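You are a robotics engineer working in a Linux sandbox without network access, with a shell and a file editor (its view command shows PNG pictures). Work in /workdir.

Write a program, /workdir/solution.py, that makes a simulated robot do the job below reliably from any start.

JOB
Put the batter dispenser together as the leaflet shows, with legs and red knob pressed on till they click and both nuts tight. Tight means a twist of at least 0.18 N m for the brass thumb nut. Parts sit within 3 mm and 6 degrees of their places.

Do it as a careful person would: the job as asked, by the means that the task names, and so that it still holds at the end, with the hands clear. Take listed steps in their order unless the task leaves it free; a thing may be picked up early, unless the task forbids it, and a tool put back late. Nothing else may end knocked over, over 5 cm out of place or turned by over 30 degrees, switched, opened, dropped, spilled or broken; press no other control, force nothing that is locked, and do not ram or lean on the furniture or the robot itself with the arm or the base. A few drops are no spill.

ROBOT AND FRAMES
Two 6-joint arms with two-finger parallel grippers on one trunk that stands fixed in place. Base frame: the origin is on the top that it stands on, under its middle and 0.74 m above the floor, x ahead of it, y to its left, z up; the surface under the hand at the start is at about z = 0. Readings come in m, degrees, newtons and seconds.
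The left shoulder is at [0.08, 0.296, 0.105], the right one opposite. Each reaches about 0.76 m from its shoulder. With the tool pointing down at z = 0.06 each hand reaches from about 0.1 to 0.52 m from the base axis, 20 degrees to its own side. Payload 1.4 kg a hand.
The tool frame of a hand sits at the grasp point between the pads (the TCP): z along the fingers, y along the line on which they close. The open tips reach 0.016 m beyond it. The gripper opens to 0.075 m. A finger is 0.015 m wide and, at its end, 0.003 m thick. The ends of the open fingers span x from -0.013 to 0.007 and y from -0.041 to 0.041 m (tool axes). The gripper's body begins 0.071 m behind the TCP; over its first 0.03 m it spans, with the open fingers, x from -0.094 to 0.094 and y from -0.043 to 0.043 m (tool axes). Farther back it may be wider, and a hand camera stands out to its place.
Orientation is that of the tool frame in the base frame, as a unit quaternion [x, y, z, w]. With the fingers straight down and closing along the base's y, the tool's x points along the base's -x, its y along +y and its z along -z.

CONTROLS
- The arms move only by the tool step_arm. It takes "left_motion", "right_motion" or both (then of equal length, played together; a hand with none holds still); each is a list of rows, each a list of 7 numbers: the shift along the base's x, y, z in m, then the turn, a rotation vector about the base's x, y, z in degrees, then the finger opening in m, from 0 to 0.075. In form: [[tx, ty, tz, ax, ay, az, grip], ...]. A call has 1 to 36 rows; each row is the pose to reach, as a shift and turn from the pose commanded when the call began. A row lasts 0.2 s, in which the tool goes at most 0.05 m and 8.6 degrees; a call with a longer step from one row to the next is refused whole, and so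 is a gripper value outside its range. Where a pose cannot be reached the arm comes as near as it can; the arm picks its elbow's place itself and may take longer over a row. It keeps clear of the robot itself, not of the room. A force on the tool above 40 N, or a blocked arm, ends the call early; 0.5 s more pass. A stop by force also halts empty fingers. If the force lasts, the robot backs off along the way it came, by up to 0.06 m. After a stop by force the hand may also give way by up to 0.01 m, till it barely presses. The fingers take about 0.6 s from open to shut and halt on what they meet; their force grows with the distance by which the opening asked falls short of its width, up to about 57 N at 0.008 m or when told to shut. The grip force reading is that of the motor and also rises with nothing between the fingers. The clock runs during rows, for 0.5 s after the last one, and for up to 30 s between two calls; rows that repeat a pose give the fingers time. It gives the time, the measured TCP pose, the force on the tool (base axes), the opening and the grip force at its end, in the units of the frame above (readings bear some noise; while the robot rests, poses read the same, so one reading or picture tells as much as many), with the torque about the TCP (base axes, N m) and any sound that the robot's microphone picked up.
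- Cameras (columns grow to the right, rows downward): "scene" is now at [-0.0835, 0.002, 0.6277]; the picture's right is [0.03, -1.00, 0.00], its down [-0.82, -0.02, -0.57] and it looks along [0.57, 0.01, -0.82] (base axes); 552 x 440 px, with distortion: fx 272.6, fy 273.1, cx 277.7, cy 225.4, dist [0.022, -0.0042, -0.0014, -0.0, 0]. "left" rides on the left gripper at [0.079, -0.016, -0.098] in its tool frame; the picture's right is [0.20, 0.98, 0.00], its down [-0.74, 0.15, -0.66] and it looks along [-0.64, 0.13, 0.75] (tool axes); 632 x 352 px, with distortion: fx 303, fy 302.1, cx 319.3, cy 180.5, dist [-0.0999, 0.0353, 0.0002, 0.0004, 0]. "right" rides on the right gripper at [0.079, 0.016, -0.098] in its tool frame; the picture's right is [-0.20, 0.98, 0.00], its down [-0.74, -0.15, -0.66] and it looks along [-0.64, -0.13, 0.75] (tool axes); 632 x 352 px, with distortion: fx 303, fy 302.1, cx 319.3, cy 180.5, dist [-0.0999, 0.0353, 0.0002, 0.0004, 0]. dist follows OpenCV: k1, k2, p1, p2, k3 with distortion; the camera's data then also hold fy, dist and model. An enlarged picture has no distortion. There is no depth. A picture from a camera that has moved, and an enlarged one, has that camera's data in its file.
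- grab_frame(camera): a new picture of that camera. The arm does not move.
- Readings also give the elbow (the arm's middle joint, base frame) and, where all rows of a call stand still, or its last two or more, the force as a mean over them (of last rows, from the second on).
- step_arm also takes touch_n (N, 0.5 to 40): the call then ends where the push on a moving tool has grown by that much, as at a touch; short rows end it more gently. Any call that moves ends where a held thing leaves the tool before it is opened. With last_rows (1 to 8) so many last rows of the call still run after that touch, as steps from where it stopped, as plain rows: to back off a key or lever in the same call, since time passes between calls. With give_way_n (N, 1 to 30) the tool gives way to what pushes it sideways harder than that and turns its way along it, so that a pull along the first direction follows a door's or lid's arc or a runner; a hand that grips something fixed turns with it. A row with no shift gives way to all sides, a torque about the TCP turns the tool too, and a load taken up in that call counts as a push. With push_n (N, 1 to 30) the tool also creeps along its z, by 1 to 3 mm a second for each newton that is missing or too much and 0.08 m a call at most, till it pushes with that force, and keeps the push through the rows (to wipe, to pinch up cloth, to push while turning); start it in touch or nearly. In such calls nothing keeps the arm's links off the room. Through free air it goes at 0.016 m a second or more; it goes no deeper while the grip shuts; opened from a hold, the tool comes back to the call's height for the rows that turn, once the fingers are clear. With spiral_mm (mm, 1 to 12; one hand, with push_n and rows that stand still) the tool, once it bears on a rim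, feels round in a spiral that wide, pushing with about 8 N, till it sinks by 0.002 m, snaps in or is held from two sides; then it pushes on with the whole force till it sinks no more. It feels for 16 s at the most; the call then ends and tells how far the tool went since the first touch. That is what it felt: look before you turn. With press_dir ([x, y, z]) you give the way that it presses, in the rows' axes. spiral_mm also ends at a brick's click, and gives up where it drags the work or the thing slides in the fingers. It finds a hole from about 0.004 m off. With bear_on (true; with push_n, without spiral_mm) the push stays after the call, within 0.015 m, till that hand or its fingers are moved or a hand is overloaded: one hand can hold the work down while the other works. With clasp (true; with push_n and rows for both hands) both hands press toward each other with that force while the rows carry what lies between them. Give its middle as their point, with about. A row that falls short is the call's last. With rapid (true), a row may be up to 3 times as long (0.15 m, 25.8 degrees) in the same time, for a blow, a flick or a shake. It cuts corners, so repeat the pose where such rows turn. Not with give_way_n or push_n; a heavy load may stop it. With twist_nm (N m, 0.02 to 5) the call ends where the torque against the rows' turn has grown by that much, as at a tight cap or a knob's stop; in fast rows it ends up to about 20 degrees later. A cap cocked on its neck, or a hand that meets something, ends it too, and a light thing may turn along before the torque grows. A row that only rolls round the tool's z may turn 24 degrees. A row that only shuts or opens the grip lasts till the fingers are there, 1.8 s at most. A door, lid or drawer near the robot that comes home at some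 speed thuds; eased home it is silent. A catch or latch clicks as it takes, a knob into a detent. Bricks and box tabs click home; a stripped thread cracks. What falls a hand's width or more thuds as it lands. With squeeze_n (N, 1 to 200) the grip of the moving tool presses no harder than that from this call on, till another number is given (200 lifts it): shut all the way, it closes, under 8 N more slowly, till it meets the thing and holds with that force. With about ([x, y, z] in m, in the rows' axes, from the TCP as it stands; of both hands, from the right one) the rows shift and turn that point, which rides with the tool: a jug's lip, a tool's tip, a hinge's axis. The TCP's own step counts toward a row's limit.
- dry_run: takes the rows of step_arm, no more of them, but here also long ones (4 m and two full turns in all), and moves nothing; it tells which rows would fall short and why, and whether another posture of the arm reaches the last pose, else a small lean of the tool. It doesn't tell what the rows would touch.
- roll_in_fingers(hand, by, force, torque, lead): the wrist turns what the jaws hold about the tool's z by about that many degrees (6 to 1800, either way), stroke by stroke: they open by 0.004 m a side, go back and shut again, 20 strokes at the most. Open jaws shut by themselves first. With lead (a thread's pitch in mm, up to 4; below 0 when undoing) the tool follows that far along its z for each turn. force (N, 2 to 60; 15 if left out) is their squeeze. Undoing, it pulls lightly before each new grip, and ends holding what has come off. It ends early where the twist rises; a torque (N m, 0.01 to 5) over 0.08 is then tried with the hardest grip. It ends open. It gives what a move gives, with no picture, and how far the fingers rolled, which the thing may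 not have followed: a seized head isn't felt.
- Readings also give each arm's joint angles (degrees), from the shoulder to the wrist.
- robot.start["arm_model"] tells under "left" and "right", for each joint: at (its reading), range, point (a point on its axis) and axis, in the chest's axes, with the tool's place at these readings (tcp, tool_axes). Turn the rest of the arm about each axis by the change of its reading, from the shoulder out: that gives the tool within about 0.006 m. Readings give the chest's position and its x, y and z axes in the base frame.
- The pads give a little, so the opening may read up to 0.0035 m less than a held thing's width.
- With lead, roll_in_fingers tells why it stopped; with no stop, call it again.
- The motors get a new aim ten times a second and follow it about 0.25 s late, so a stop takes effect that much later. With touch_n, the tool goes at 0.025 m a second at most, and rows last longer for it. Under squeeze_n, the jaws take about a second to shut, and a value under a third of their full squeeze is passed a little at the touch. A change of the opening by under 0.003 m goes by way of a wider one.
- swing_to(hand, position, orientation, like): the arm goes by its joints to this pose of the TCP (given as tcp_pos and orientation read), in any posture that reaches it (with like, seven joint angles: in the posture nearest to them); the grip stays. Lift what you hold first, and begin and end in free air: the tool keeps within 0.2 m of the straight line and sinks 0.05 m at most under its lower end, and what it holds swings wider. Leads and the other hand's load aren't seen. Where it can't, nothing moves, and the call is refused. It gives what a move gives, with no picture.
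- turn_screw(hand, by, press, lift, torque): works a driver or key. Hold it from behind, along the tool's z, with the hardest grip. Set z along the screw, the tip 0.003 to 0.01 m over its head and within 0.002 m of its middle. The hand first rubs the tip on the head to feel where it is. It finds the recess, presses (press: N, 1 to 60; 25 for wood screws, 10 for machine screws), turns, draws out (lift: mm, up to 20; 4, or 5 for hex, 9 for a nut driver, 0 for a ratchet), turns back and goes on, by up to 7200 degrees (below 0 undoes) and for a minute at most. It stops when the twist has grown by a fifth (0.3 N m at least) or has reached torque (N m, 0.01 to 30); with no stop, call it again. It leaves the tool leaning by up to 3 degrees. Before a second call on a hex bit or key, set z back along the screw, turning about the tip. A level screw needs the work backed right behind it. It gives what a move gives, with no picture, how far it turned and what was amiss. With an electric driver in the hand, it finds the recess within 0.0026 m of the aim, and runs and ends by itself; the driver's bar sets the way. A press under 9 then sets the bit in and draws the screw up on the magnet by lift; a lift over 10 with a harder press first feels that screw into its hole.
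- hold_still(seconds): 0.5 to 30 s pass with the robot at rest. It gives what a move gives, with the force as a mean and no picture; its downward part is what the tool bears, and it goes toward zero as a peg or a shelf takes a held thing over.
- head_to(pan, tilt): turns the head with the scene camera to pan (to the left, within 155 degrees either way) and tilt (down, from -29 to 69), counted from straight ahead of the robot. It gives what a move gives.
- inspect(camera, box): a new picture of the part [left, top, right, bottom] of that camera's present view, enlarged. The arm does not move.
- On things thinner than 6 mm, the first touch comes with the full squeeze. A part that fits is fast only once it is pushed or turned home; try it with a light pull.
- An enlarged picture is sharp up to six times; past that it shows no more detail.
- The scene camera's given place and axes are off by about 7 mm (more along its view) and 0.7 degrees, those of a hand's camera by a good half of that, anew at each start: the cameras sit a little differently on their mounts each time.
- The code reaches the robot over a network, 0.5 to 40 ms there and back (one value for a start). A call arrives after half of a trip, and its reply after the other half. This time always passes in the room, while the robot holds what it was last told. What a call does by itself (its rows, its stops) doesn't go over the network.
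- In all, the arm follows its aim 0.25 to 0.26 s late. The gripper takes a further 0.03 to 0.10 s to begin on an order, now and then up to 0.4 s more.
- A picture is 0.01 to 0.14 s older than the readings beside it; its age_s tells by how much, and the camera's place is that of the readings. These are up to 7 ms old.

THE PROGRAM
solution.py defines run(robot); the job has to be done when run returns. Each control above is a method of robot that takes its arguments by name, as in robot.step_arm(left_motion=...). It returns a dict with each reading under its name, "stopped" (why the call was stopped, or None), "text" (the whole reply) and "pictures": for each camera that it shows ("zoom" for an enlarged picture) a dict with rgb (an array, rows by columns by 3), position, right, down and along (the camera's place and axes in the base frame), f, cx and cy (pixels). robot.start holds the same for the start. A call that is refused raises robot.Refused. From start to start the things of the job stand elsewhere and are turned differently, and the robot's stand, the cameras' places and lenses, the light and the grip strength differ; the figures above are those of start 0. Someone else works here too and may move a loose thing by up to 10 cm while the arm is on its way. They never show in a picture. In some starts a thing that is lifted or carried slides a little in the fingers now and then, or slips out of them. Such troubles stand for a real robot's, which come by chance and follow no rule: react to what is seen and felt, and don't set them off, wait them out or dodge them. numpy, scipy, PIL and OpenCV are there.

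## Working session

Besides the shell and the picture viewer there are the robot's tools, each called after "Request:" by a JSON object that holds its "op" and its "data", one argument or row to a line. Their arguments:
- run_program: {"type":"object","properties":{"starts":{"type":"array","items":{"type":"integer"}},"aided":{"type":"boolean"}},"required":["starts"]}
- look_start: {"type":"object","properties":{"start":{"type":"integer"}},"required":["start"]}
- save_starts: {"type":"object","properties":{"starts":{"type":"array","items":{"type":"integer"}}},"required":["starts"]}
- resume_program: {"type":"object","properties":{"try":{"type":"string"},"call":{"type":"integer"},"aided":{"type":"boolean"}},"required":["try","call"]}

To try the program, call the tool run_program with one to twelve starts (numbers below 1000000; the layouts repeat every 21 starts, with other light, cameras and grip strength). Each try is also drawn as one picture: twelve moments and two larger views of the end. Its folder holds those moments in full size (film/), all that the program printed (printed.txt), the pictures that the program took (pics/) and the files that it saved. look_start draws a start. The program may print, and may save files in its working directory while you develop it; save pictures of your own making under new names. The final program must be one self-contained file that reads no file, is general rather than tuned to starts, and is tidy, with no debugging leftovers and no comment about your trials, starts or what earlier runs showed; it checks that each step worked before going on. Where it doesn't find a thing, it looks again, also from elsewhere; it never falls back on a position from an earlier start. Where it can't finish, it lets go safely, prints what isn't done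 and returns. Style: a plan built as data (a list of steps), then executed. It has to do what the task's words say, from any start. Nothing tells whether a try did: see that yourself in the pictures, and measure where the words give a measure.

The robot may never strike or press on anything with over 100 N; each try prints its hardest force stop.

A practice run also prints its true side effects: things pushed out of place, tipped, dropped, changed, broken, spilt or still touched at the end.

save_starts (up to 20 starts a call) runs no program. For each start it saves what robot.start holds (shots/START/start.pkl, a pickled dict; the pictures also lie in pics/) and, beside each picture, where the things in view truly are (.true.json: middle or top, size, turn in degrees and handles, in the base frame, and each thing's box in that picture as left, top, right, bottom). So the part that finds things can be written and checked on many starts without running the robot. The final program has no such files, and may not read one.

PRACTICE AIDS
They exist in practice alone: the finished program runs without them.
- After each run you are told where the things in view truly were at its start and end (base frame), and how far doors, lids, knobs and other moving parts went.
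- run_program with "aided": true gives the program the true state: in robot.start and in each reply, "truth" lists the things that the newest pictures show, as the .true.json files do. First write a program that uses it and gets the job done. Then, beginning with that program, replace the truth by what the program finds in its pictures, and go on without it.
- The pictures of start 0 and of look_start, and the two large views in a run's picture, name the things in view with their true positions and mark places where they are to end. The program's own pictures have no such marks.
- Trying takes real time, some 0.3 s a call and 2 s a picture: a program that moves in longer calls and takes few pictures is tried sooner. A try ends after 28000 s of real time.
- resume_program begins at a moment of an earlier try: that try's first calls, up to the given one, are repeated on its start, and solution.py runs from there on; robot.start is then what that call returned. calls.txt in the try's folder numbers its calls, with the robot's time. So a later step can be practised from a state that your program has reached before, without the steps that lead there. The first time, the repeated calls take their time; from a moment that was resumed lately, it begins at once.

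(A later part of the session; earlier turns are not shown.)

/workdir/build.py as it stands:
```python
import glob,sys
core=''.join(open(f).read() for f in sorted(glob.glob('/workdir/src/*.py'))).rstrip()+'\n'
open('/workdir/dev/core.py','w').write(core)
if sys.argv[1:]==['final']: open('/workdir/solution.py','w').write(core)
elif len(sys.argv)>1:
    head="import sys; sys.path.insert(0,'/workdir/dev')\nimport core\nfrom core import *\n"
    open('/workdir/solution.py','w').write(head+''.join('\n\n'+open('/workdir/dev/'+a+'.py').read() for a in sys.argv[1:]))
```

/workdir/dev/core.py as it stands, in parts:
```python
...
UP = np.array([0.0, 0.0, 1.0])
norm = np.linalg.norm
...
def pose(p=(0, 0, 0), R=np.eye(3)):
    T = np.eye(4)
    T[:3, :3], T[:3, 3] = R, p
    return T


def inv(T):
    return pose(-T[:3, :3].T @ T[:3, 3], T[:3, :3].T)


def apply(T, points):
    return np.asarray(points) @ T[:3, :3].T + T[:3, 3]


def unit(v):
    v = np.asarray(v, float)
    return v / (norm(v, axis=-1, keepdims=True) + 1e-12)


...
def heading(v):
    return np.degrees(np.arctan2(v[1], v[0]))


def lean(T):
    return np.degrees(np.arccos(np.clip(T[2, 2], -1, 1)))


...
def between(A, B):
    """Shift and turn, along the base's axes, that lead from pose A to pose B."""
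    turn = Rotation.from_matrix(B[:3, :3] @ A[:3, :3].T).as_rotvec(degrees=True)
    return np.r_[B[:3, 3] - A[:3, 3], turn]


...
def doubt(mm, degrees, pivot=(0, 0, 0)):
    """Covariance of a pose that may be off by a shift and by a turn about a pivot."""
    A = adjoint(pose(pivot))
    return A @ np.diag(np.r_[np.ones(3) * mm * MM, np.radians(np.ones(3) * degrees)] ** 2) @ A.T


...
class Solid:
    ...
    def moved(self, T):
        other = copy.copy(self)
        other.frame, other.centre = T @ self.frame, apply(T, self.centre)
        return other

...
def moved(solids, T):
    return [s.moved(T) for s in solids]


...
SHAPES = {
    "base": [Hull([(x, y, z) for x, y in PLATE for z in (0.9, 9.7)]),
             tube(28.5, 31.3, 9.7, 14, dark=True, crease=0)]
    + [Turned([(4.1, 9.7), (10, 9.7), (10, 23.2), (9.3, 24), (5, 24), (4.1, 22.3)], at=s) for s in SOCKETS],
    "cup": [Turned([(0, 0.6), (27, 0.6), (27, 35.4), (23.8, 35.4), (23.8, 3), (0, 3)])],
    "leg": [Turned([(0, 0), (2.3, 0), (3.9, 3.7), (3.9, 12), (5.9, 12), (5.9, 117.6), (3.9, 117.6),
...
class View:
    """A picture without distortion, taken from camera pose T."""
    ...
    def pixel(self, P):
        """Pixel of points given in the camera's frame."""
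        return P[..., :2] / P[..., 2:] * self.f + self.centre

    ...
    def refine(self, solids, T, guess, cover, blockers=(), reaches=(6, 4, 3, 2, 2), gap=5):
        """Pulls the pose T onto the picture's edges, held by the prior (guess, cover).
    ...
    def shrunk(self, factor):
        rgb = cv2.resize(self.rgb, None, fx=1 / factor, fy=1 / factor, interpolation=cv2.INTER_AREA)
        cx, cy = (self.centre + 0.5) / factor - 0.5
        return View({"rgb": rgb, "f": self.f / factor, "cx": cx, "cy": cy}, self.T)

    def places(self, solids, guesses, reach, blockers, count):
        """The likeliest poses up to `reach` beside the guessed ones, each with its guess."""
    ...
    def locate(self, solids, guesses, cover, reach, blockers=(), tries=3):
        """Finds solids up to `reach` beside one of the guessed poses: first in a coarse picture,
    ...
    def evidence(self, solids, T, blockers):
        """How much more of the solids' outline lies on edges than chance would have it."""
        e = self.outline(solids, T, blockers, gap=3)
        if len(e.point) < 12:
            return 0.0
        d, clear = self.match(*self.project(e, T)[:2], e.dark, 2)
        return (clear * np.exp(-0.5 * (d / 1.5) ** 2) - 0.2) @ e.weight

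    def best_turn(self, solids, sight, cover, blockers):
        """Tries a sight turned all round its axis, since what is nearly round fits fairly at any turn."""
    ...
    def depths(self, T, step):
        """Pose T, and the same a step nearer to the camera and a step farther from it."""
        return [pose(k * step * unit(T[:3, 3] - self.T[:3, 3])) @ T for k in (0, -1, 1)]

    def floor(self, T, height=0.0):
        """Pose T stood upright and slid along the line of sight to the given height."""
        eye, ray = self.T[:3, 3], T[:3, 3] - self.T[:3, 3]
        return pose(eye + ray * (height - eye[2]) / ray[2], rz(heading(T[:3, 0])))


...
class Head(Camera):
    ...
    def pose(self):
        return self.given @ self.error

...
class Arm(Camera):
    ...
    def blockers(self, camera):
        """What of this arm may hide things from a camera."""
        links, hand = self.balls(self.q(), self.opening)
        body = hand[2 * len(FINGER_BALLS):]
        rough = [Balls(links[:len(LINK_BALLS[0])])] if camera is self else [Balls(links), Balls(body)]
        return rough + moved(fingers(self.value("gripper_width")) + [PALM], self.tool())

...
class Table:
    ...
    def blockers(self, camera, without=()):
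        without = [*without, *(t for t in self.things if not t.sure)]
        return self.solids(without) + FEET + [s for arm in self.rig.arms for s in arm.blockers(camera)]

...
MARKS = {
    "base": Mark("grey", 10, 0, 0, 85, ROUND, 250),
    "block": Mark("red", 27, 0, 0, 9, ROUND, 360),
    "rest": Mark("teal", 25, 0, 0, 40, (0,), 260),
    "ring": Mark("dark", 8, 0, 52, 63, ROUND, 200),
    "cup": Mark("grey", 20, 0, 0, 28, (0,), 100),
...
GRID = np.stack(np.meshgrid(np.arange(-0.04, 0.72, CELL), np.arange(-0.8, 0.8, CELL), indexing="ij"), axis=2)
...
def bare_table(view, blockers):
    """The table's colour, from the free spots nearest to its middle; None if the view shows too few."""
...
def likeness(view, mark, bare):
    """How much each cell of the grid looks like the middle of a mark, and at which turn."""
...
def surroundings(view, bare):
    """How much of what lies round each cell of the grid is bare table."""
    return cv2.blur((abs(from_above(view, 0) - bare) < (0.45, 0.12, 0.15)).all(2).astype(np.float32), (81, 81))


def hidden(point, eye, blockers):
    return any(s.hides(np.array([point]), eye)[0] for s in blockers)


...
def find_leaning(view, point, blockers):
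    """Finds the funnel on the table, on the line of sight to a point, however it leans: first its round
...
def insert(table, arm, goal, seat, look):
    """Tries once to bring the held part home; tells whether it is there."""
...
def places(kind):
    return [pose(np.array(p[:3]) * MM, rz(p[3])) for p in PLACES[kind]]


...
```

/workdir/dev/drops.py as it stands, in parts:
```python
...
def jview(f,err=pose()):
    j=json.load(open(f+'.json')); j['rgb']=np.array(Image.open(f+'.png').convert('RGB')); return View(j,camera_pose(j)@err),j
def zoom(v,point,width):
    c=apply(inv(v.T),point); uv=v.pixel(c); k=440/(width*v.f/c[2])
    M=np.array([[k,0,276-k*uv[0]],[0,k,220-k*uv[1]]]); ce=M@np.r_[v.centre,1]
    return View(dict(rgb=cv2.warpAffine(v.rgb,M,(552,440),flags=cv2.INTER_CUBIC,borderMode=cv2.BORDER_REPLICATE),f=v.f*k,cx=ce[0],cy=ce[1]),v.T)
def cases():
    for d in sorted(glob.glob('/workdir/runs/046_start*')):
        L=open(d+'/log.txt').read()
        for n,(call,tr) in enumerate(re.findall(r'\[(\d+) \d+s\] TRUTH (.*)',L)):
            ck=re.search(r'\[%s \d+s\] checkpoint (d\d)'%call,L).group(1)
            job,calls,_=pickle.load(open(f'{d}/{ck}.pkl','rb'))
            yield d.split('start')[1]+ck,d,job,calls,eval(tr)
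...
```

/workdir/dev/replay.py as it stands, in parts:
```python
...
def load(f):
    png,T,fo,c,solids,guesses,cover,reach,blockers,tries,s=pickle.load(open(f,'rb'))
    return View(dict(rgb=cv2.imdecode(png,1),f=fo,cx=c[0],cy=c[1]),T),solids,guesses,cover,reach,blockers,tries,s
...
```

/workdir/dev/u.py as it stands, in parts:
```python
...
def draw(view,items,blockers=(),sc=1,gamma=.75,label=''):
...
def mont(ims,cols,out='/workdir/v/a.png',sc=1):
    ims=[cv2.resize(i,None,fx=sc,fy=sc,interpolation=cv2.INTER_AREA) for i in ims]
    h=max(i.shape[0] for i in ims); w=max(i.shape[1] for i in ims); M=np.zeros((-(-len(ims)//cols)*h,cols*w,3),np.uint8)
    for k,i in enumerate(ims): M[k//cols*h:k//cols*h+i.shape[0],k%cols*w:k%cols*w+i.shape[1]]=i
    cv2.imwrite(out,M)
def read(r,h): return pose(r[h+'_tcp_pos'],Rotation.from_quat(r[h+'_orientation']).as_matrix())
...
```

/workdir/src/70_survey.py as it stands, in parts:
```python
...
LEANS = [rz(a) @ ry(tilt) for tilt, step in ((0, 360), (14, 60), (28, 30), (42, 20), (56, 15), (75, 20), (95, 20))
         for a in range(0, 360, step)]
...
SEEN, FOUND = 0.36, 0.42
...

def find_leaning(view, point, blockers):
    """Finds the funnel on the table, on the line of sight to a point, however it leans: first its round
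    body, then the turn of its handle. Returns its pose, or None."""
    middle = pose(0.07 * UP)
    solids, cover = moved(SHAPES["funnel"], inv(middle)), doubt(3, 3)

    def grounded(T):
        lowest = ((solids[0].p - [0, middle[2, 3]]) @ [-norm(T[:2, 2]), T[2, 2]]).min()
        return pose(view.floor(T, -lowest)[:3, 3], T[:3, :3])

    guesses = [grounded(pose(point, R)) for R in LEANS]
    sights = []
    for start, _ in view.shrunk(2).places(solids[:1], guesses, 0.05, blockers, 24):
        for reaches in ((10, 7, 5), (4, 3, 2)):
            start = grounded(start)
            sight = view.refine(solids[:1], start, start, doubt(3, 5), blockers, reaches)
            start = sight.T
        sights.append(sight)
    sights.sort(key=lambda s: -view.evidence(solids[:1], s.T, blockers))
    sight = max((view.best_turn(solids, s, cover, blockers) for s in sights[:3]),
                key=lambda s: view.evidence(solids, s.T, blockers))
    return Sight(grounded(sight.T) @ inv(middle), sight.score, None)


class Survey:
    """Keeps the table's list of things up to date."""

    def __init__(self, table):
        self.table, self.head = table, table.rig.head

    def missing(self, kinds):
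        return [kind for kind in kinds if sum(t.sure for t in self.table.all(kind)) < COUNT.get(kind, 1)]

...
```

```bash
cd /workdir && cat > dev/tfun.py <<'E'
from drops import *
def wholes(d,job,calls):
    out=[]
    for k in range(calls-3,calls+4):
        f=f'{d}/pics/{k:03d}_zoom'
        if os.path.exists(f+'.png'):
            v,j=jview(f,job.rig.head.error)
            if v.f<300 and v.size[0]==552: out.append((k,v))
    return out
if __name__=='__main__':
  ims=[]
  for name,d,job,calls,tr in cases():
    W=wholes(d,job,calls)
    W=[(k,v) for k,v in W if k>=calls-1]
    if not W: print(name,'none'); continue
    k,v=W[0]; tb=job.table; B=tb.blockers(job.rig.head); bare=bare_table(v,B)
    like,_=likeness(v,MARKS['funnel'],bare); near=norm(GRID-tr[0][:2],axis=2)<.13
    i,j=np.unravel_index((like*near).argmax(),like.shape); p=np.r_[GRID[i,j],.005]
    far=like*~near*(norm(GRID-tr[0][:2],axis=2)<.4)
    print(name,k-calls,tr[1],f'{like[i,j]:.2f} other {far.max():.2f} sur {surroundings(v,bare)[i,j]:.2f}',hidden(p,v.T[:3,3],B))
    if tr[1]>20:
        z=zoom(v,np.array(tr[0]),.5); im=draw(z,[],label=f'{name} {tr[1]} {like[i,j]:.2f}'); cv2.circle(im,tuple(z.pixel(apply(inv(z.T),p)).astype(int)),5,(0,0,255),2); ims.append(im)
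  mont(ims,4,sc=.7)
E
cd dev && python3 tfun.py
```

```text
0d0 none
0d1 0 56 0.47 other 0.70 sur 0.44 True
0d2 3 0 0.41 other 0.55 sur 0.46 False
1d0 none
1d2 2 56 0.28 other 0.70 sur 0.57 True
10d0 none
10d1 1 56 0.35 other 0.63 sur 0.42 False
10d2 none
12d0 none
15d0 none
17d0 none
17d1 none
17d2 -1 0 0.63 other 0.54 sur 0.40 False
19d0 none
2d0 none
2d1 none
2d2 none
3d0 2 56 0.20 other 0.58 sur 0.64 True
3d1 none
3d2 none
4d0 none
4d1 3 15 0.50 other 0.57 sur 0.40 False
4d2 none
6d0 none
9d0 none
```

View /workdir/v/a.png

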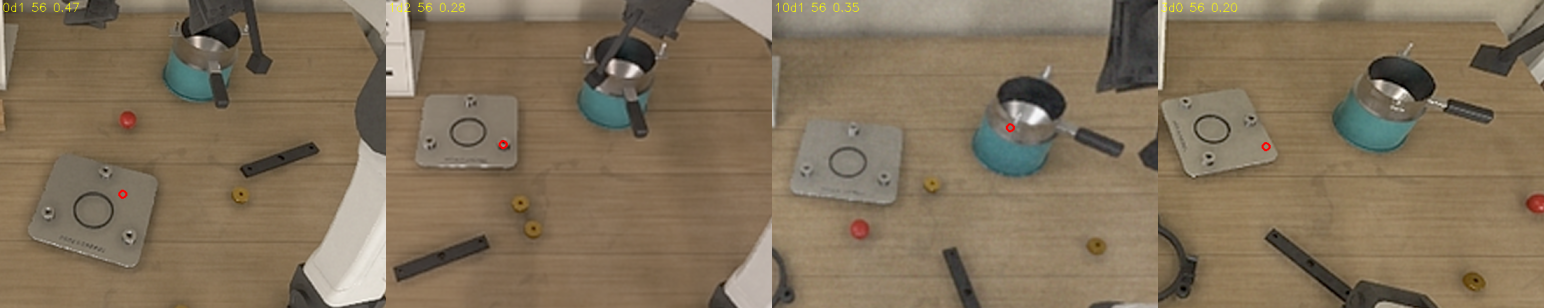

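```bash
cd /workdir && ls runs/046_start12/pics/*.png | wc -l; grep -c inspect runs/046_start12/calls.txt; ls runs/046_start12/pics/*.png | tail -3; ls runs/046_start12/pics/*.png | xargs -n1 basename | cut -c1-3 | tr '\n' ' '; echo; grep -c head_to runs/046_start12/calls.txt; cat runs/046_start12/pics/080_zoom.json; wc -l runs/046_start12/calls.txt
```

```text
190
187
runs/046_start12/pics/318_zoom.png
runs/046_start12/pics/320_zoom.png
runs/046_start12/pics/321_zoom.png
000 000 000 007 008 009 011 012 013 014 016 017 018 019 020 021 022 023 028 030 031 034 036 038 041 043 045 048 052 054 055 058 060 063 065 068 070 073 074 077 078 080 084 087 097 098 099 100 101 105 106 107 110 111 112 114 115 117 118 119 120 122 123 125 129 130 131 132 134 135 137 140 141 143 144 145 147 148 150 151 153 154 155 157 158 159 162 164 165 166 168 169 170 171 174 175 176 177 178 181 182 183 187 188 189 190 191 192 194 196 197 200 202 203 204 205 207 208 209 211 212 213 214 217 218 219 220 222 223 224 225 227 228 229 231 233 234 235 236 238 239 240 244 245 246 247 248 249 250 253 254 255 256 257 258 259 262 263 264 265 266 267 269 271 272 273 274 279 280 282 285 288 291 292 293 294 295 296 298 299 305 306 308 309 311 313 314 318 320 321 
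7
{"position": [0.1738, -0.2847, 0.1791], "right": [-0.1147, 0.9836, 0.139], "down": [0.2911, -0.1004, 0.9514], "along": [0.9498, 0.1496, -0.2748], "f": 280.6, "cx": 319.7, "cy": 180.0, "age_s": 0.046}276 runs/046_start12/calls.txt
```

```bash
cd /workdir && python3 - <<'E'
import re
s=open('dev/tfun.py').read()
a=s.index('def wholes'); b=s.index("if __name__")
s=s[:a]+'''def wholes(d,job,calls,span=6):
    ins=[int(l.split()[0]) for l in open(d+'/calls.txt') if 'inspect' in l]; P=sorted(glob.glob(d+'/pics/*_zoom.png')); out=[]
    for k,f in zip(ins,P):
        if calls<=k<=calls+span:
            v,j=jview(f[:-4],job.rig.head.error)
            if v.f<300 and v.size[0]==552: out.append((k,v))
    return out
'''+s[b:]
open('dev/tfun.py','w').write(s)
E
cd dev && python3 tfun.py
```

```text
0d0 0 29 0.67 other 0.58 sur 0.42 False
0d1 0 56 0.78 other 0.69 sur 0.50 False
0d2 0 0 0.69 other 0.50 sur 0.52 False
1d0 0 56 0.64 other 0.61 sur 0.40 False
1d2 0 56 0.55 other 0.70 sur 0.30 False
10d0 0 0 0.61 other 0.62 sur 0.37 False
10d1 0 56 0.63 other 0.61 sur 0.33 False
10d2 0 2 0.76 other 0.60 sur 0.42 False
12d0 0 49 0.66 other 0.70 sur 0.71 False
15d0 0 101 0.61 other 0.59 sur 0.37 False
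17d0 0 0 0.66 other 0.49 sur 0.42 False
17d1 0 0 0.63 other 0.50 sur 0.40 False
17d2 0 0 0.65 other 0.55 sur 0.41 False
19d0 0 15 0.66 other 0.49 sur 0.41 False
2d0 0 56 0.60 other 0.67 sur 0.42 False
2d1 0 56 0.71 other 0.51 sur 0.50 False
2d2 0 0 0.76 other 0.70 sur 0.43 False
3d0 0 56 0.65 other 0.52 sur 0.33 False
3d1 0 0 0.70 other 0.55 sur 0.39 False
3d2 0 0 0.68 other 0.54 sur 0.37 False
4d0 0 56 0.61 other 0.63 sur 0.42 False
4d1 0 15 0.58 other 0.56 sur 0.38 False
4d2 0 56 0.67 other 0.62 sur 0.49 False
6d0 0 14 0.63 other 0.53 sur 0.39 False
9d0 0 13 0.65 other 0.49 sur 0.36 False
```

View /workdir/v/a.png

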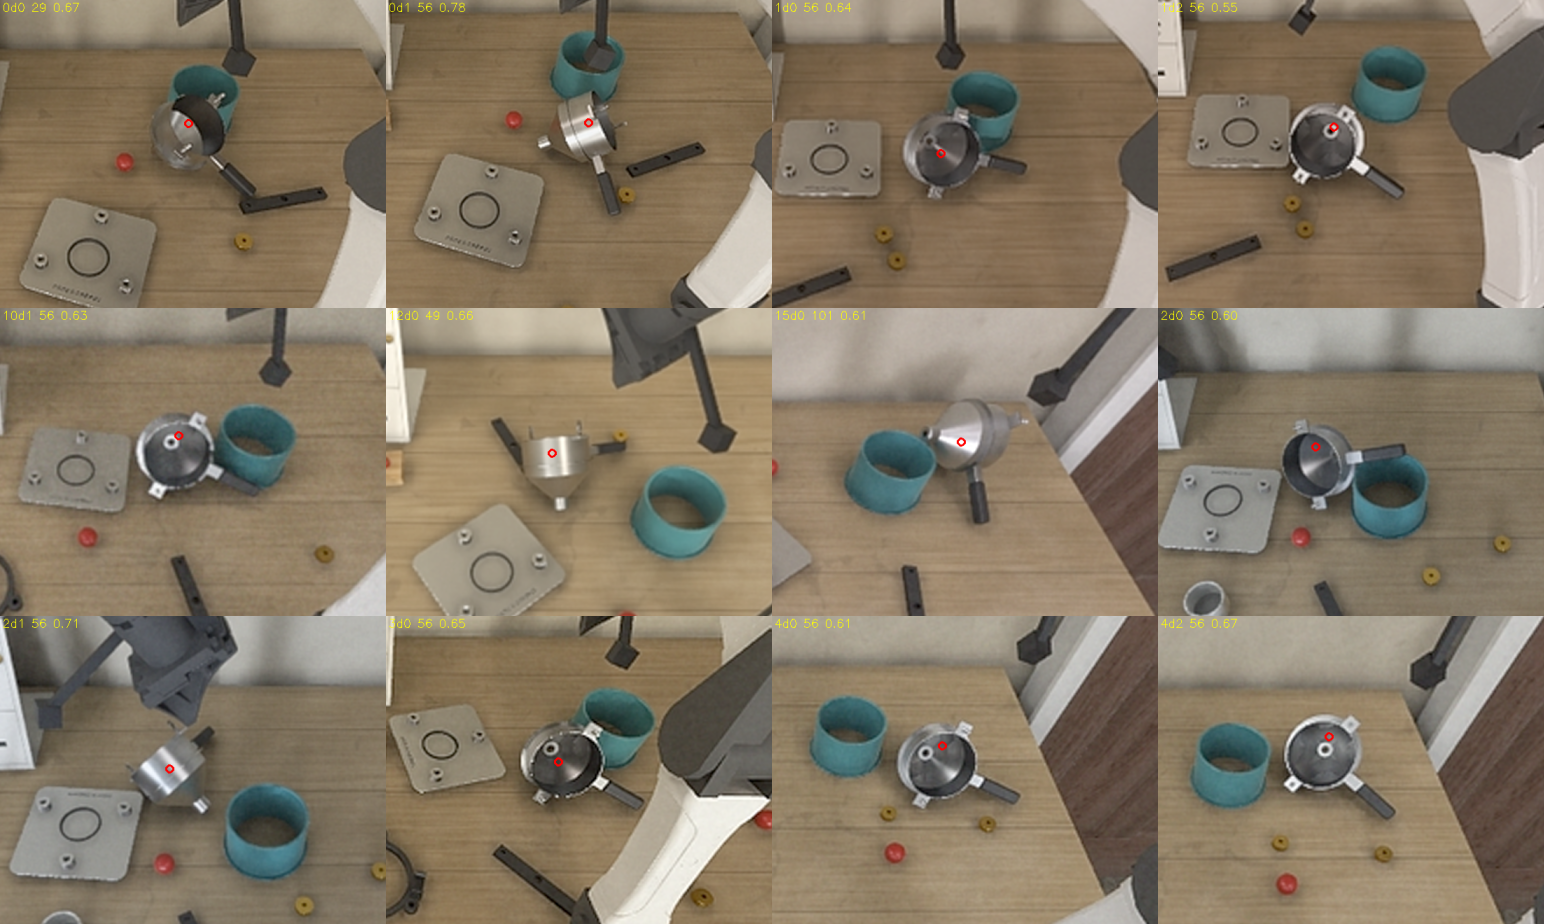

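```bash
cd /workdir && cat > dev/tlean.py <<'E'
from drops import *
def leans():
    for f in sorted(glob.glob('/workdir/runs/046_start*/ov/*.lean')):
        png,T,ff,c,point,B,tr=pickle.load(open(f,'rb'))
        v=None
        ray=unit(point-T[:3,3]); off=norm(np.cross(np.array(tr[0])-T[:3,3],ray))
        if off<.09: yield f.split('start')[1].replace('/ov/','-')[:-5],View(dict(rgb=cv2.imdecode(png,1),f=ff,cx=c[0],cy=c[1]),T),point,B,tr
if __name__=='__main__':
    for name,v,p,B,tr in leans():
        s,n=name.split('-'); L=[l for l in open(f'/workdir/runs/046_start{s}/log.txt') if f'lean {n} ' in l][0]
        print(name,L.split('lean')[1].strip()[4:],(p*1e3).round())
E
cd dev && python3 tlean.py
```

```text
0-037 scene funnel LEAN 0.61 (412 -219 43) 29 -123 54s TRUE ([0.415, -0.208, 0.043], 29, -122.0) [ 520. -225.    5.]
0-073 scene funnel LEAN 0.59 (330 -208 35) 55 -168 35s TRUE ([0.333, -0.198, 0.035], 56, -167.0) [ 420. -235.    5.]
0-109 scene funnel LEAN 0.58 (463 -214 67) 0 -67 21s TRUE ([0.467, -0.204, 0.067], 0, -67.0) [ 498. -190.    5.]
1-039 scene funnel LEAN 0.67 (414 -165 35) 55 -90 52s TRUE ([0.414, -0.168, 0.035], 56, -90.0) [ 443. -135.    5.]
1-080 scene funnel LEAN 0.74 (357 -128 35) 56 -121 38s TRUE ([0.357, -0.13, 0.035], 56, -121.0) [ 440. -113.    5.]
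10-044 scene funnel LEAN 0.63 (401 -202 35) 56 -108 32s TRUE ([0.398, -0.194, 0.035], 56, -109.0) [ 483. -188.    5.]
10-084 scene funnel LEAN 0.55 (433 -244 66) 2 -84 35s TRUE ([0.432, -0.235, 0.066], 2, -84.0) [ 480. -220.    5.]
12-040 scene funnel LEAN 0.15 (351 -24 52) 20 47 53s TRUE ([0.38, -0.093, 0.038], 49, -62.0) [425. -53.   5.]
12-052 scene funnel LEAN 0.14 (380 -92 60) 40 -80 29s TRUE ([0.38, -0.093, 0.038], 49, -62.0) [418. -63.   5.]
12-058 scene funnel LEAN 0.14 (377 -9 51) 57 91 29s TRUE ([0.38, -0.093, 0.038], 49, -62.0) [425. -68.   5.]
12-064 scene funnel LEAN 0.15 (302 -16 68) 17 121 13s TRUE ([0.38, -0.093, 0.038], 49, -62.0) [428. -53.   5.]
12-072 right funnel LEAN 0.23 (532 498 20) 59 -117 10s TRUE ([0.38, -0.093, 0.038], 49, -62.0) [445. 195.   5.]
12-131 right funnel LEAN 0.13 (344 -191 66) 6 -122 13s TRUE ([0.38, -0.093, 0.038], 49, -62.0) [718. -95.   5.]
12-133 right funnel LEAN 0.55 (374 -90 37) 48 -63 16s TRUE ([0.38, -0.093, 0.038], 49, -62.0) [568.  17.   5.]
15-038 scene funnel LEAN 0.32 (538 -498 39) 98 -177 44s TRUE ([0.518, -0.483, 0.057], 101, -177.0) [ 623. -535.    5.]
15-040 scene funnel LEAN 0.32 (543 -498 39) 99 -176 43s TRUE ([0.518, -0.483, 0.057], 101, -177.0) [ 718. -613.    5.]
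15-044 scene funnel LEAN 0.34 (541 -497 39) 100 -175 21s TRUE ([0.518, -0.483, 0.057], 101, -177.0) [ 623. -535.    5.]
15-046 scene funnel LEAN 0.35 (541 -498 39) 98 -177 29s TRUE ([0.518, -0.483, 0.057], 101, -177.0) [ 713. -610.    5.]
15-047 scene funnel LEAN 0.32 (543 -498 40) 100 -176 36s TRUE ([0.518, -0.483, 0.057], 101, -177.0) [ 715. -610.    5.]
15-048 scene funnel LEAN 0.35 (541 -498 39) 98 -177 31s TRUE ([0.518, -0.483, 0.057], 101, -177.0) [ 718. -610.    5.]
15-056 scene funnel LEAN 0.36 (541 -498 39) 98 -177 24s TRUE ([0.518, -0.483, 0.057], 101, -177.0) [ 630. -533.    5.]
15-057 scene funnel LEAN 0.35 (541 -498 39) 97 -177 20s TRUE ([0.518, -0.483, 0.057], 101, -177.0) [ 718. -608.    5.]
15-067 right funnel LEAN 0.17 (545 -519 49) 95 -66 13s TRUE ([0.518, -0.483, 0.057], 101, -177.0) [ 658. -478.    5.]
15-068 right funnel LEAN 0.18 (593 -512 57) 14 -51 14s TRUE ([0.518, -0.483, 0.057], 101, -177.0) [ 718. -460.    5.]
15-076 right funnel LEAN 0.19 (490 -535 69) 44 -53 12s TRUE ([0.518, -0.483, 0.057], 101, -177.0) [ 493. -525.    5.]
15-081 right funnel LEAN 0.19 (460 -387 43) 29 -116 10s TRUE ([0.518, -0.483, 0.057], 101, -177.0) [ 478. -583.    5.]
15-082 right funnel LEAN 0.19 (560 -962 32) 93 106 7s TRUE ([0.518, -0.483, 0.057], 101, -177.0) [ 500. -743.    5.]
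15-113 right funnel LEAN 0.20 (581 -509 35) 99 -174 14s TRUE ([0.518, -0.483, 0.057], 101, -177.0) [ 718. -573.    5.]
15-115 right funnel LEAN 0.18 (568 -503 35) 96 -167 14s TRUE ([0.518, -0.483, 0.057], 101, -177.0) [ 640. -533.    5.]
15-117 right funnel LEAN 0.24 (401 -446 30) 58 -174 19s TRUE ([0.518, -0.483, 0.057], 101, -177.0) [ 488. -520.    5.]
15-123 right funnel LEAN 0.21 (439 -351 67) 28 179 13s TRUE ([0.518, -0.483, 0.057], 101, -177.0) [ 478. -585.    5.]
15-124 right funnel LEAN 0.22 (563 -1017 31) 89 109 14s TRUE ([0.518, -0.483, 0.057], 101, -177.0) [ 508. -725.    5.]
15-133 right funnel LEAN 0.13 (474 -473 17) 73 68 12s TRUE ([0.518, -0.483, 0.057], 101, -177.0) [ 665. -430.    5.]
15-134 right funnel LEAN 0.18 (566 -523 99) 76 -73 10s TRUE ([0.518, -0.483, 0.057], 101, -177.0) [ 718. -383.    5.]
15-139 right funnel LEAN 0.27 (571 -495 44) 97 175 8s TRUE ([0.518, -0.483, 0.057], 101, -177.0) [ 718. -563.    5.]
15-140 right funnel LEAN 0.25 (309 -463 84) 30 72 11s TRUE ([0.518, -0.483, 0.057], 101, -177.0) [ 488. -518.    5.]
15-145 right funnel LEAN 0.20 (563 -456 46) 100 -170 10s TRUE ([0.518, -0.483, 0.057], 101, -177.0) [ 715. -415.    5.]
15-147 right funnel LEAN 0.14 (442 -439 37) 66 105 9s TRUE ([0.518, -0.483, 0.057], 101, -177.0) [ 718. -330.    5.]
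15-149 right funnel LEAN 0.26 (359 -462 72) 14 108 9s TRUE ([0.518, -0.483, 0.057], 101, -177.0) [ 510. -448.    5.]
15-154 right funnel LEAN 0.21 (437 -442 101) 91 -27 6s TRUE ([0.518, -0.483, 0.057], 101, -177.0) [ 493. -525.    5.]
15-155 right funnel LEAN 0.20 (555 -524 48) 94 174 6s TRUE ([0.518, -0.483, 0.057], 101, -177.0) [ 718. -700.    5.]
15-156 right funnel LEAN 0.14 (594 -425 56) 24 62 6s TRUE ([0.518, -0.483, 0.057], 101, -177.0) [ 608. -558.    5.]
15-157 right funnel LEAN 0.12 (408 -452 29) 62 -144 6s TRUE ([0.518, -0.483, 0.057], 101, -177.0) [ 580. -550.    5.]
15-158 right funnel LEAN 0.22 (556 -516 45) 95 171 8s TRUE ([0.518, -0.483, 0.057], 101, -177.0) [ 688. -615.    5.]
19-050 scene funnel LEAN 0.42 (472 -192 57) 15 -77 25s TRUE ([0.449, -0.171, 0.071], 15, -77.0) [ 578. -193.    5.]
19-058 right funnel LEAN 0.09 (789 157 21) 75 29 18s TRUE ([0.449, -0.171, 0.071], 15, -77.0) [610. -90.   5.]
19-061 right funnel LEAN 0.25 (512 -55 73) 27 -114 10s TRUE ([0.449, -0.171, 0.071], 15, -77.0) [575.  42.   5.]
19-062 right funnel LEAN 0.23 (432 -137 71) 49 80 15s TRUE ([0.449, -0.171, 0.071], 15, -77.0) [ 510. -188.    5.]
19-116 right funnel LEAN 0.24 (370 -204 74) 23 112 8s TRUE ([0.449, -0.171, 0.071], 15, -77.0) [ 595. -250.    5.]
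19-118 right funnel LEAN 0.17 (478 -146 50) 21 14 13s TRUE ([0.449, -0.171, 0.071], 15, -77.0) [ 715. -138.    5.]
19-120 right funnel LEAN 0.18 (452 -101 71) 7 104 12s TRUE ([0.449, -0.171, 0.071], 15, -77.0) [718. -63.   5.]
19-146 right funnel LEAN 0.15 (542 -178 60) 14 39 9s TRUE ([0.449, -0.171, 0.071], 15, -77.0) [ 595. -100.    5.]
19-149 right funnel LEAN 0.19 (866 428 84) 101 -115 11s TRUE ([0.449, -0.171, 0.071], 15, -77.0) [718. 145.   5.]
19-156 right funnel LEAN 0.26 (497 -148 48) 23 -42 7s TRUE ([0.449, -0.171, 0.071], 15, -77.0) [718. -20.   5.]
19-160 right funnel LEAN 0.20 (493 -190 17) 76 175 6s TRUE ([0.449, -0.171, 0.071], 15, -77.0) [ 623. -218.    5.]
19-194 scene funnel LEAN 0.42 (472 -192 57) 15 -77 14s TRUE ([0.449, -0.171, 0.071], 15, -77.0) [ 580. -195.    5.]
19-204 right funnel LEAN 0.24 (416 -80 77) 20 -123 8s TRUE ([0.449, -0.171, 0.071], 15, -77.0) [503. 207.   5.]
19-205 right funnel LEAN 0.18 (434 -261 23) 70 -40 6s TRUE ([0.449, -0.171, 0.071], 15, -77.0) [ 505. -210.    5.]
19-207 right funnel LEAN 0.18 (453 -144 52) 20 -98 10s TRUE ([0.449, -0.171, 0.071], 15, -77.0) [488.  62.   5.]
19-209 right funnel LEAN 0.23 (440 -86 79) 15 110 10s TRUE ([0.449, -0.171, 0.071], 15, -77.0) [605. -65.   5.]
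19-214 right funnel LEAN 0.39 (456 -176 58) 13 -89 11s TRUE ([0.449, -0.171, 0.071], 15, -77.0) [ 463. -155.    5.]
19-217 right funnel LEAN 0.26 (460 -172 55) 16 -86 12s TRUE ([0.449, -0.171, 0.071], 15, -77.0) [ 575. -193.    5.]
19-218 right funnel LEAN 0.25 (503 15 24) 54 121 9s TRUE ([0.449, -0.171, 0.071], 15, -77.0) [600.  45.   5.]
19-219 right funnel LEAN 0.20 (476 -266 62) 7 -119 8s TRUE ([0.449, -0.171, 0.071], 15, -77.0) [ 493. -193.    5.]
19-227 scene funnel LEAN 0.39 (466 -92 77) 14 93 9s TRUE ([0.449, -0.171, 0.071], 15, -77.0) [ 585. -160.    5.]
19-233 scene funnel LEAN 0.44 (471 -176 57) 15 -87 13s TRUE ([0.449, -0.171, 0.071], 15, -77.0) [ 590. -163.    5.]
2-038 scene funnel LEAN 0.68 (416 37 66) 56 -101 55s TRUE ([0.406, 0.031, 0.065], 56, -100.0) [498. 102.   5.]
2-045 scene funnel LEAN 0.65 (451 66 35) 56 -51 34s TRUE ([0.406, 0.031, 0.065], 56, -100.0) [495. 102.   5.]
2-081 scene funnel LEAN 0.48 (471 81 35) 55 -24 34s TRUE ([0.46, 0.074, 0.035], 56, -25.0) [490. 117.   5.]
3-048 scene funnel LEAN 0.70 (361 -378 34) 56 -112 31s TRUE ([0.36, -0.374, 0.035], 56, -113.0) [ 403. -363.    5.]
4-038 scene funnel LEAN 0.69 (429 -314 34) 56 -106 54s TRUE ([0.43, -0.326, 0.035], 56, -106.0) [ 513. -318.    5.]
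4-085 scene funnel LEAN 0.63 (494 -143 57) 15 -171 24s TRUE ([0.475, -0.15, 0.07], 15, -171.0) [ 658. -153.    5.]
4-089 scene funnel LEAN 0.62 (488 -142 57) 14 -171 15s TRUE ([0.475, -0.15, 0.07], 15, -171.0) [ 575. -148.    5.]
4-126 scene funnel LEAN 0.68 (488 -312 35) 56 -131 13s TRUE ([0.489, -0.325, 0.035], 56, -131.0) [ 600. -320.    5.]
6-043 scene funnel LEAN 0.60 (489 -179 58) 14 -93 27s TRUE ([0.472, -0.176, 0.071], 14, -93.0) [ 610. -165.    5.]
9-159 right funnel LEAN 0.27 (531 -282 63) 6 -140 7s TRUE ([0.538, -0.257, 0.071], 13, -130.0) [ 605. -350.    5.]
9-173 right funnel LEAN 0.26 (568 -420 23) 46 -154 7s TRUE ([0.538, -0.257, 0.071], 13, -130.0) [ 713. -430.    5.]
9-174 right funnel LEAN 0.36 (725 -398 57) 59 99 7s TRUE ([0.538, -0.257, 0.071], 13, -130.0) [ 665. -423.    5.]
```

```bash
cd /workdir && cat > dev/tlean2.py <<'E'
from tlean import *
from multiprocessing import Pool
USE='0-037 0-073 0-109 1-039 10-044 10-084 12-040 12-052 12-058 12-064 12-133 15-038 15-044 15-056 19-050 19-194 19-233 19-214 2-038 2-081 3-048 4-085 4-089 6-043'.split()
def one(a):
    name,v,p,B,tr=a; t=time.process_time(); s=find_leaning(v,p,B)
    if not s: print(name,'none',tr); return draw(v,[],label=name)
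    print(name,f'{s.score:.2f} {time.process_time()-t:.1f}s',(apply(s.T,[.044,0,.07])*1e3).round(),round(lean(s.T)),round(heading(s.T[:3,0])),tr,flush=True)
    return draw(v,[(SHAPES['funnel'],s.T)],B,label=f'{name} {s.score:.2f}')
if __name__=='__main__':
    use=sys.argv[1:] or USE
    mont(Pool(2).map(one,[a for a in leans() if a[0] in use],1),6,sc=.5)
E
cat > /tmp/t.py <<'E'
import sys; sys.path.insert(0,'/workdir/dev')
from tlean import *
C={a[0]:a for a in leans()}
n,v,p,B,tr=C['12-133']; s=find_leaning(v,p,B); ims=[]
for k in ('12-040','12-052','12-058'):
    n,v,p,B,tr=C[k]; r=v.locate(SHAPES['funnel'],[s.T],doubt(8,2),.03,B,5); print(r.score,between(s.T,r.T), v.evidence(SHAPES['funnel'][:1],r.T,B), v.evidence(SHAPES['funnel'],r.T,B), norm(np.cross(apply(r.T,[0,0,.07])-v.T[:3,3],unit(p-v.T[:3,3]))))
    ims.append(draw(v,[(SHAPES['funnel'],r.T)],B))
mont(ims,3)
E
python3 build.py && python3 /tmp/t.py
```

```text
0.5870566082635073 [ 0.   -0.    0.   -0.48  0.78  1.22] 222.09818239414685 373.25933893208077 0.022338270393641908
0.599503853414192 [ 0.   -0.    0.   -0.45  0.9   1.33] 235.2499111903237 381.87185801279145 0.015531784240150965
0.6094479382528302 [-0.   -0.    0.   -0.01  0.58  1.06] 211.11179127564628 341.63573617930524 0.020534750124426362
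```

View /workdir/v/a.png

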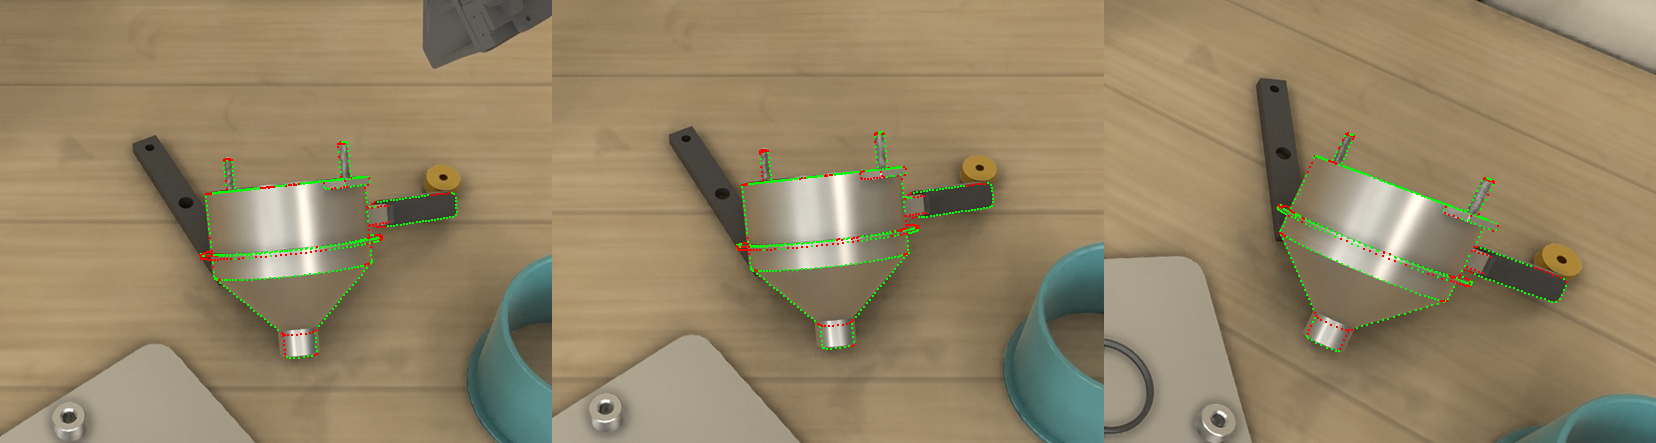

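```bash
cd /workdir && cat dev/ed.py && python3 - <<'E'
s=open('src/70_survey.py').read()
a=s.index('def find_leaning'); b=s.index('class Survey')
s=s[:a]+'''def find_leaning(view, point, blockers):
    """Finds the funnel near the line of sight to a point, however it leans and whatever it lies on:
    first its round body, then the turn of its handle. Returns None if it is not there."""
    middle, coarse = pose(0.07 * UP), view.shrunk(2)
    solids = moved(SHAPES["funnel"], inv(middle))
    body, cover = solids[:1], doubt(10, 6)

    def grounded(T):
        lowest = ((body[0].p - [0, middle[2, 3]]) @ [-norm(T[:2, 2]), T[2, 2]]).min()
        return pose(view.floor(T, -lowest)[:3, 3], T[:3, :3])

    def best(picture, starts, reaches, count):
        sights = [picture.refine(body, T, T, cover, blockers, reaches, 3) for T in starts]
        return sorted(sights, key=lambda s: -picture.evidence(body, s.T, blockers))[:count]

    guesses = [grounded(pose(point, R)) for R in LEANS]
    starts = [grounded(T) for guess in guesses for T, _ in coarse.places(body, [guess], 0.05, blockers, 1)]
    rough = best(coarse, starts, (7, 5, 3), 8)
    fine = best(view, [T for s in rough for T in view.depths(s.T, 0.02)[:2]], (6, 4, 3, 2), 2)
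    sights = [view.best_turn(solids, s, doubt(5, 3), blockers) for s in fine]
    sight = max(sights, key=lambda s: view.evidence(solids, s.T, blockers), default=None)
    if sight is None or sight.score < FOUND:
        return None
    return sight._replace(T=max(sight.T, grounded(sight.T), key=lambda T: T[2, 3]) @ inv(middle))


'''+s[b:]
open('src/70_survey.py','w').write(s)
E
python3 build.py && cd dev && time python3 tlean2.py
```

```text
def sub(f,a,b,n=1):
    import glob
    f=glob.glob('/workdir/src/'+f+'*')[0] if '/' not in f else '/workdir/'+f
    s=open(f).read(); assert a in s,(f,a); open(f,'w').write(s.replace(a,b,n))
def swap(f,first,last,new):
    """replace from `first` up to (not including) `last`"""
    import glob
    f=glob.glob('/workdir/src/'+f+'*')[0] if '/' not in f else '/workdir/'+f
    s=open(f).read(); i=s.index(first); j=s.index(last,i+1) if last else len(s); open(f,'w').write(s[:i]+new+s[j:])
0-037 0.61 8.1s [ 412. -219.   43.] 28 -123 ([0.415, -0.208, 0.043], 29, -122.0)
0-073 0.59 10.0s [ 330. -208.   35.] 55 -168 ([0.333, -0.198, 0.035], 56, -167.0)
0-109 0.58 9.8s [ 463. -214.   67.] 0 -67 ([0.467, -0.204, 0.067], 0, -67.0)
1-039 0.67 8.4s [ 415. -165.   35.] 55 -90 ([0.414, -0.168, 0.035], 56, -90.0)
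10-084 0.56 8.1s [ 433. -244.   66.] 1 -85 ([0.432, -0.235, 0.066], 2, -84.0)
10-044 0.64 9.6s [ 401. -202.   35.] 56 -109 ([0.398, -0.194, 0.035], 56, -109.0)
12-040 0.58 9.7s [376. -92.  39.] 49 -62 ([0.38, -0.093, 0.038], 49, -62.0)
12-052 0.59 9.6s [375. -92.  40.] 49 -62 ([0.38, -0.093, 0.038], 49, -62.0)
12-058 0.61 8.0s [375. -93.  39.] 49 -62 ([0.38, -0.093, 0.038], 49, -62.0)
12-064 0.52 7.7s [337. -17.  75.] 48 117 ([0.38, -0.093, 0.038], 49, -62.0)
12-133 0.56 9.1s [372. -92.  38.] 48 -63 ([0.38, -0.093, 0.038], 49, -62.0)
15-038 0.53 8.8s [ 517. -479.   59.] 99 -177 ([0.518, -0.483, 0.057], 101, -177.0)
15-044 0.52 9.2s [ 517. -479.   59.] 100 -177 ([0.518, -0.483, 0.057], 101, -177.0)
15-056 0.53 9.2s [ 519. -482.   58.] 99 -176 ([0.518, -0.483, 0.057], 101, -177.0)
19-050 0.62 9.4s [ 450. -187.   76.] 15 -77 ([0.449, -0.171, 0.071], 15, -77.0)
19-194 0.62 8.9s [ 450. -187.   76.] 15 -77 ([0.449, -0.171, 0.071], 15, -77.0)
19-214 0.67 9.0s [ 449. -171.   68.] 15 -87 ([0.449, -0.171, 0.071], 15, -77.0)
19-233 0.63 9.9s [ 453. -173.   73.] 15 -87 ([0.449, -0.171, 0.071], 15, -77.0)
2-038 0.68 8.9s [413.  37.  70.] 57 -101 ([0.406, 0.031, 0.065], 56, -100.0)
2-081 0.54 9.5s [463.  79.  44.] 55 -24 ([0.46, 0.074, 0.035], 56, -25.0)
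3-048 0.70 8.3s [ 361. -378.   34.] 56 -112 ([0.36, -0.374, 0.035], 56, -113.0)
4-085 0.65 9.5s [ 484. -142.   65.] 15 -171 ([0.475, -0.15, 0.07], 15, -171.0)
4-089 0.67 9.3s [ 479. -140.   65.] 14 -171 ([0.475, -0.15, 0.07], 15, -171.0)
6-043 0.66 9.5s [ 476. -176.   69.] 14 -93 ([0.472, -0.176, 0.071], 14, -93.0)
real	1m55.220s
user	3m41.471s
sys	0m0.526s
```

```bash
cd /workdir/dev && python3 tlean2.py 12-064 12-058 && python3 -c "
import cv2; i=cv2.imread('/workdir/v/a.png'); cv2.imwrite('/workdir/v/a.png',cv2.resize(i[:,:i.shape[1]//3],None,fx=2,fy=2))"; sed -n '/\[250 873s\]/,/\[256 884s\] MISS/p' ../runs/046_start12/log.txt | cut -c1-200; python3 - <<'E'
from drops import *
job,c,_=pickle.load(open('/workdir/runs/046_start12/d0.pkl','rb'))
for t in job.table.things: print(t.kind,(t.T[:3,3]*1e3).round(),t.sure)
E
ls ../runs/046_start12; tail -20 ../runs/046_start12/printed.txt
```

```text
12-058 0.61 7.7s [375. -93.  39.] 49 -62 ([0.38, -0.093, 0.038], 49, -62.0)
12-064 0.52 7.7s [337. -17.  75.] 48 117 ([0.38, -0.093, 0.038], 49, -62.0)
[250 873s]    see 153 left 1solids 0.00 7 (0.0 0.0 0.0 0.0 0.0 0.0)
[251 873s]    see 154 scene 1solids 0.69 441 (0.2 -0.4 -0.6 0.0 -0.2 -0.0)
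[251 873s]    see 155 scene funnel 0.51 594 (-8.5 -2.5 -8.0 -1.1 2.4 1.3)
[251 873s] measured True (-24.5 11.1 67.5 2.6 5.4 -0.7)  slid (0.3 -3.4 6.7 0.6 -1.8 -1.4) local (-6.5 -0.5 -4.1 0.3 0.4 0.1)
[252 877s]   mv 9 (-3.5 2.8 25.7 1.2 0.5 -0.3) F(2.4 -5.0 -1.0) M(0.13 0.19 -0.02) a-r(2.0 -0.8 9.1) w3.2
[253 879s]    reply step_arm stopped in row 4 (left hand): the arm was blocked; the commanded pose is now the measured one {'stopped in row 4 (left hand)': 'the arm was blocked; the commanded pose is 
[253 879s] SETBACK stopped in row 4 (left hand): the arm was blocked; the commanded pose is now the measured one
[256 884s] MISS nut
base [198.  43.   0.] True
block [379. 300.   0.] True
plunger [387. 228.   4.] True
leg [371. 371.  10.] True
leg [376. 324.  10.] True
leg [382. 276.  10.] True
leaflet [559. 407.   0.] True
rest [ 294. -214.    0.] False
funnel [ 282. -218.   87.] False
ring [226. 292.   0.] True
cup [258. 510.   0.] True
bar [439.  15.   0.] True
nut [379. -79.   0.] True
nut [ 461. -175.    0.] True
knob [ 122. -143.    0.] True
calls.txt
d0.pkl
film
film.png
log.txt
ov
pics
printed.txt
s0.pkl
solution.py
truth.pkl
DONE
0 49 stopped in row 4 (left hand): the arm was blocked; the comma
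0 49 stopped in row 3 (left hand): the arm was blocked; the comma
0 49 stopped in row 10 (left hand): the arm was blocked; the comm
0 49 stopped in row 3 (left hand): the arm was blocked; the comma
```

View /workdir/v/a.png

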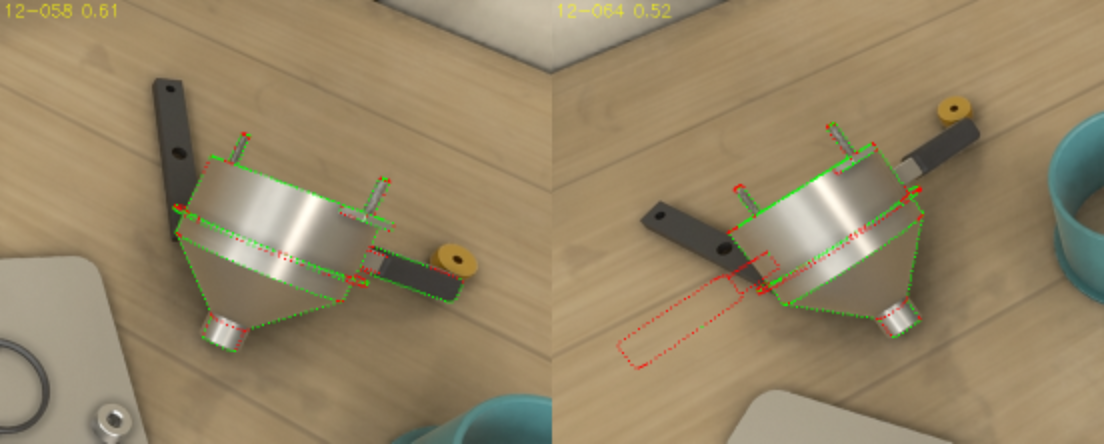

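```bash
cd /workdir && ls runs/046_start12/film; grep -n "blocked" runs/046_start12/log.txt | cut -c1-600 | head -2; python3 - <<'E'
import cv2,glob
F=sorted(glob.glob('/workdir/runs/046_start12/film/*.png'))
i=[cv2.imread(f) for f in F[-2:]]; print([x.shape for x in i])
h=min(x.shape[0] for x in i); cv2.imwrite('/workdir/v/a.png',cv2.hconcat([cv2.resize(x,(int(x.shape[1]*600/x.shape[0]),600)) for x in i]))
E
```

```text
00_0s.png
01_27s.png
02_66s.png
03_89s.png
04_116s.png
05_187s.png
06_251s.png
07_370s.png
08_472s.png
09_588s.png
10_838s.png
11_926s.png
172:[253 879s]    reply step_arm stopped in row 4 (left hand): the arm was blocked; the commanded pose is now the measured one {'stopped in row 4 (left hand)': 'the arm was blocked; the commanded pose is now the measured one'}
173:[253 879s] SETBACK stopped in row 4 (left hand): the arm was blocked; the commanded pose is now the measured one
[(400, 640, 3), (400, 640, 3)]
```

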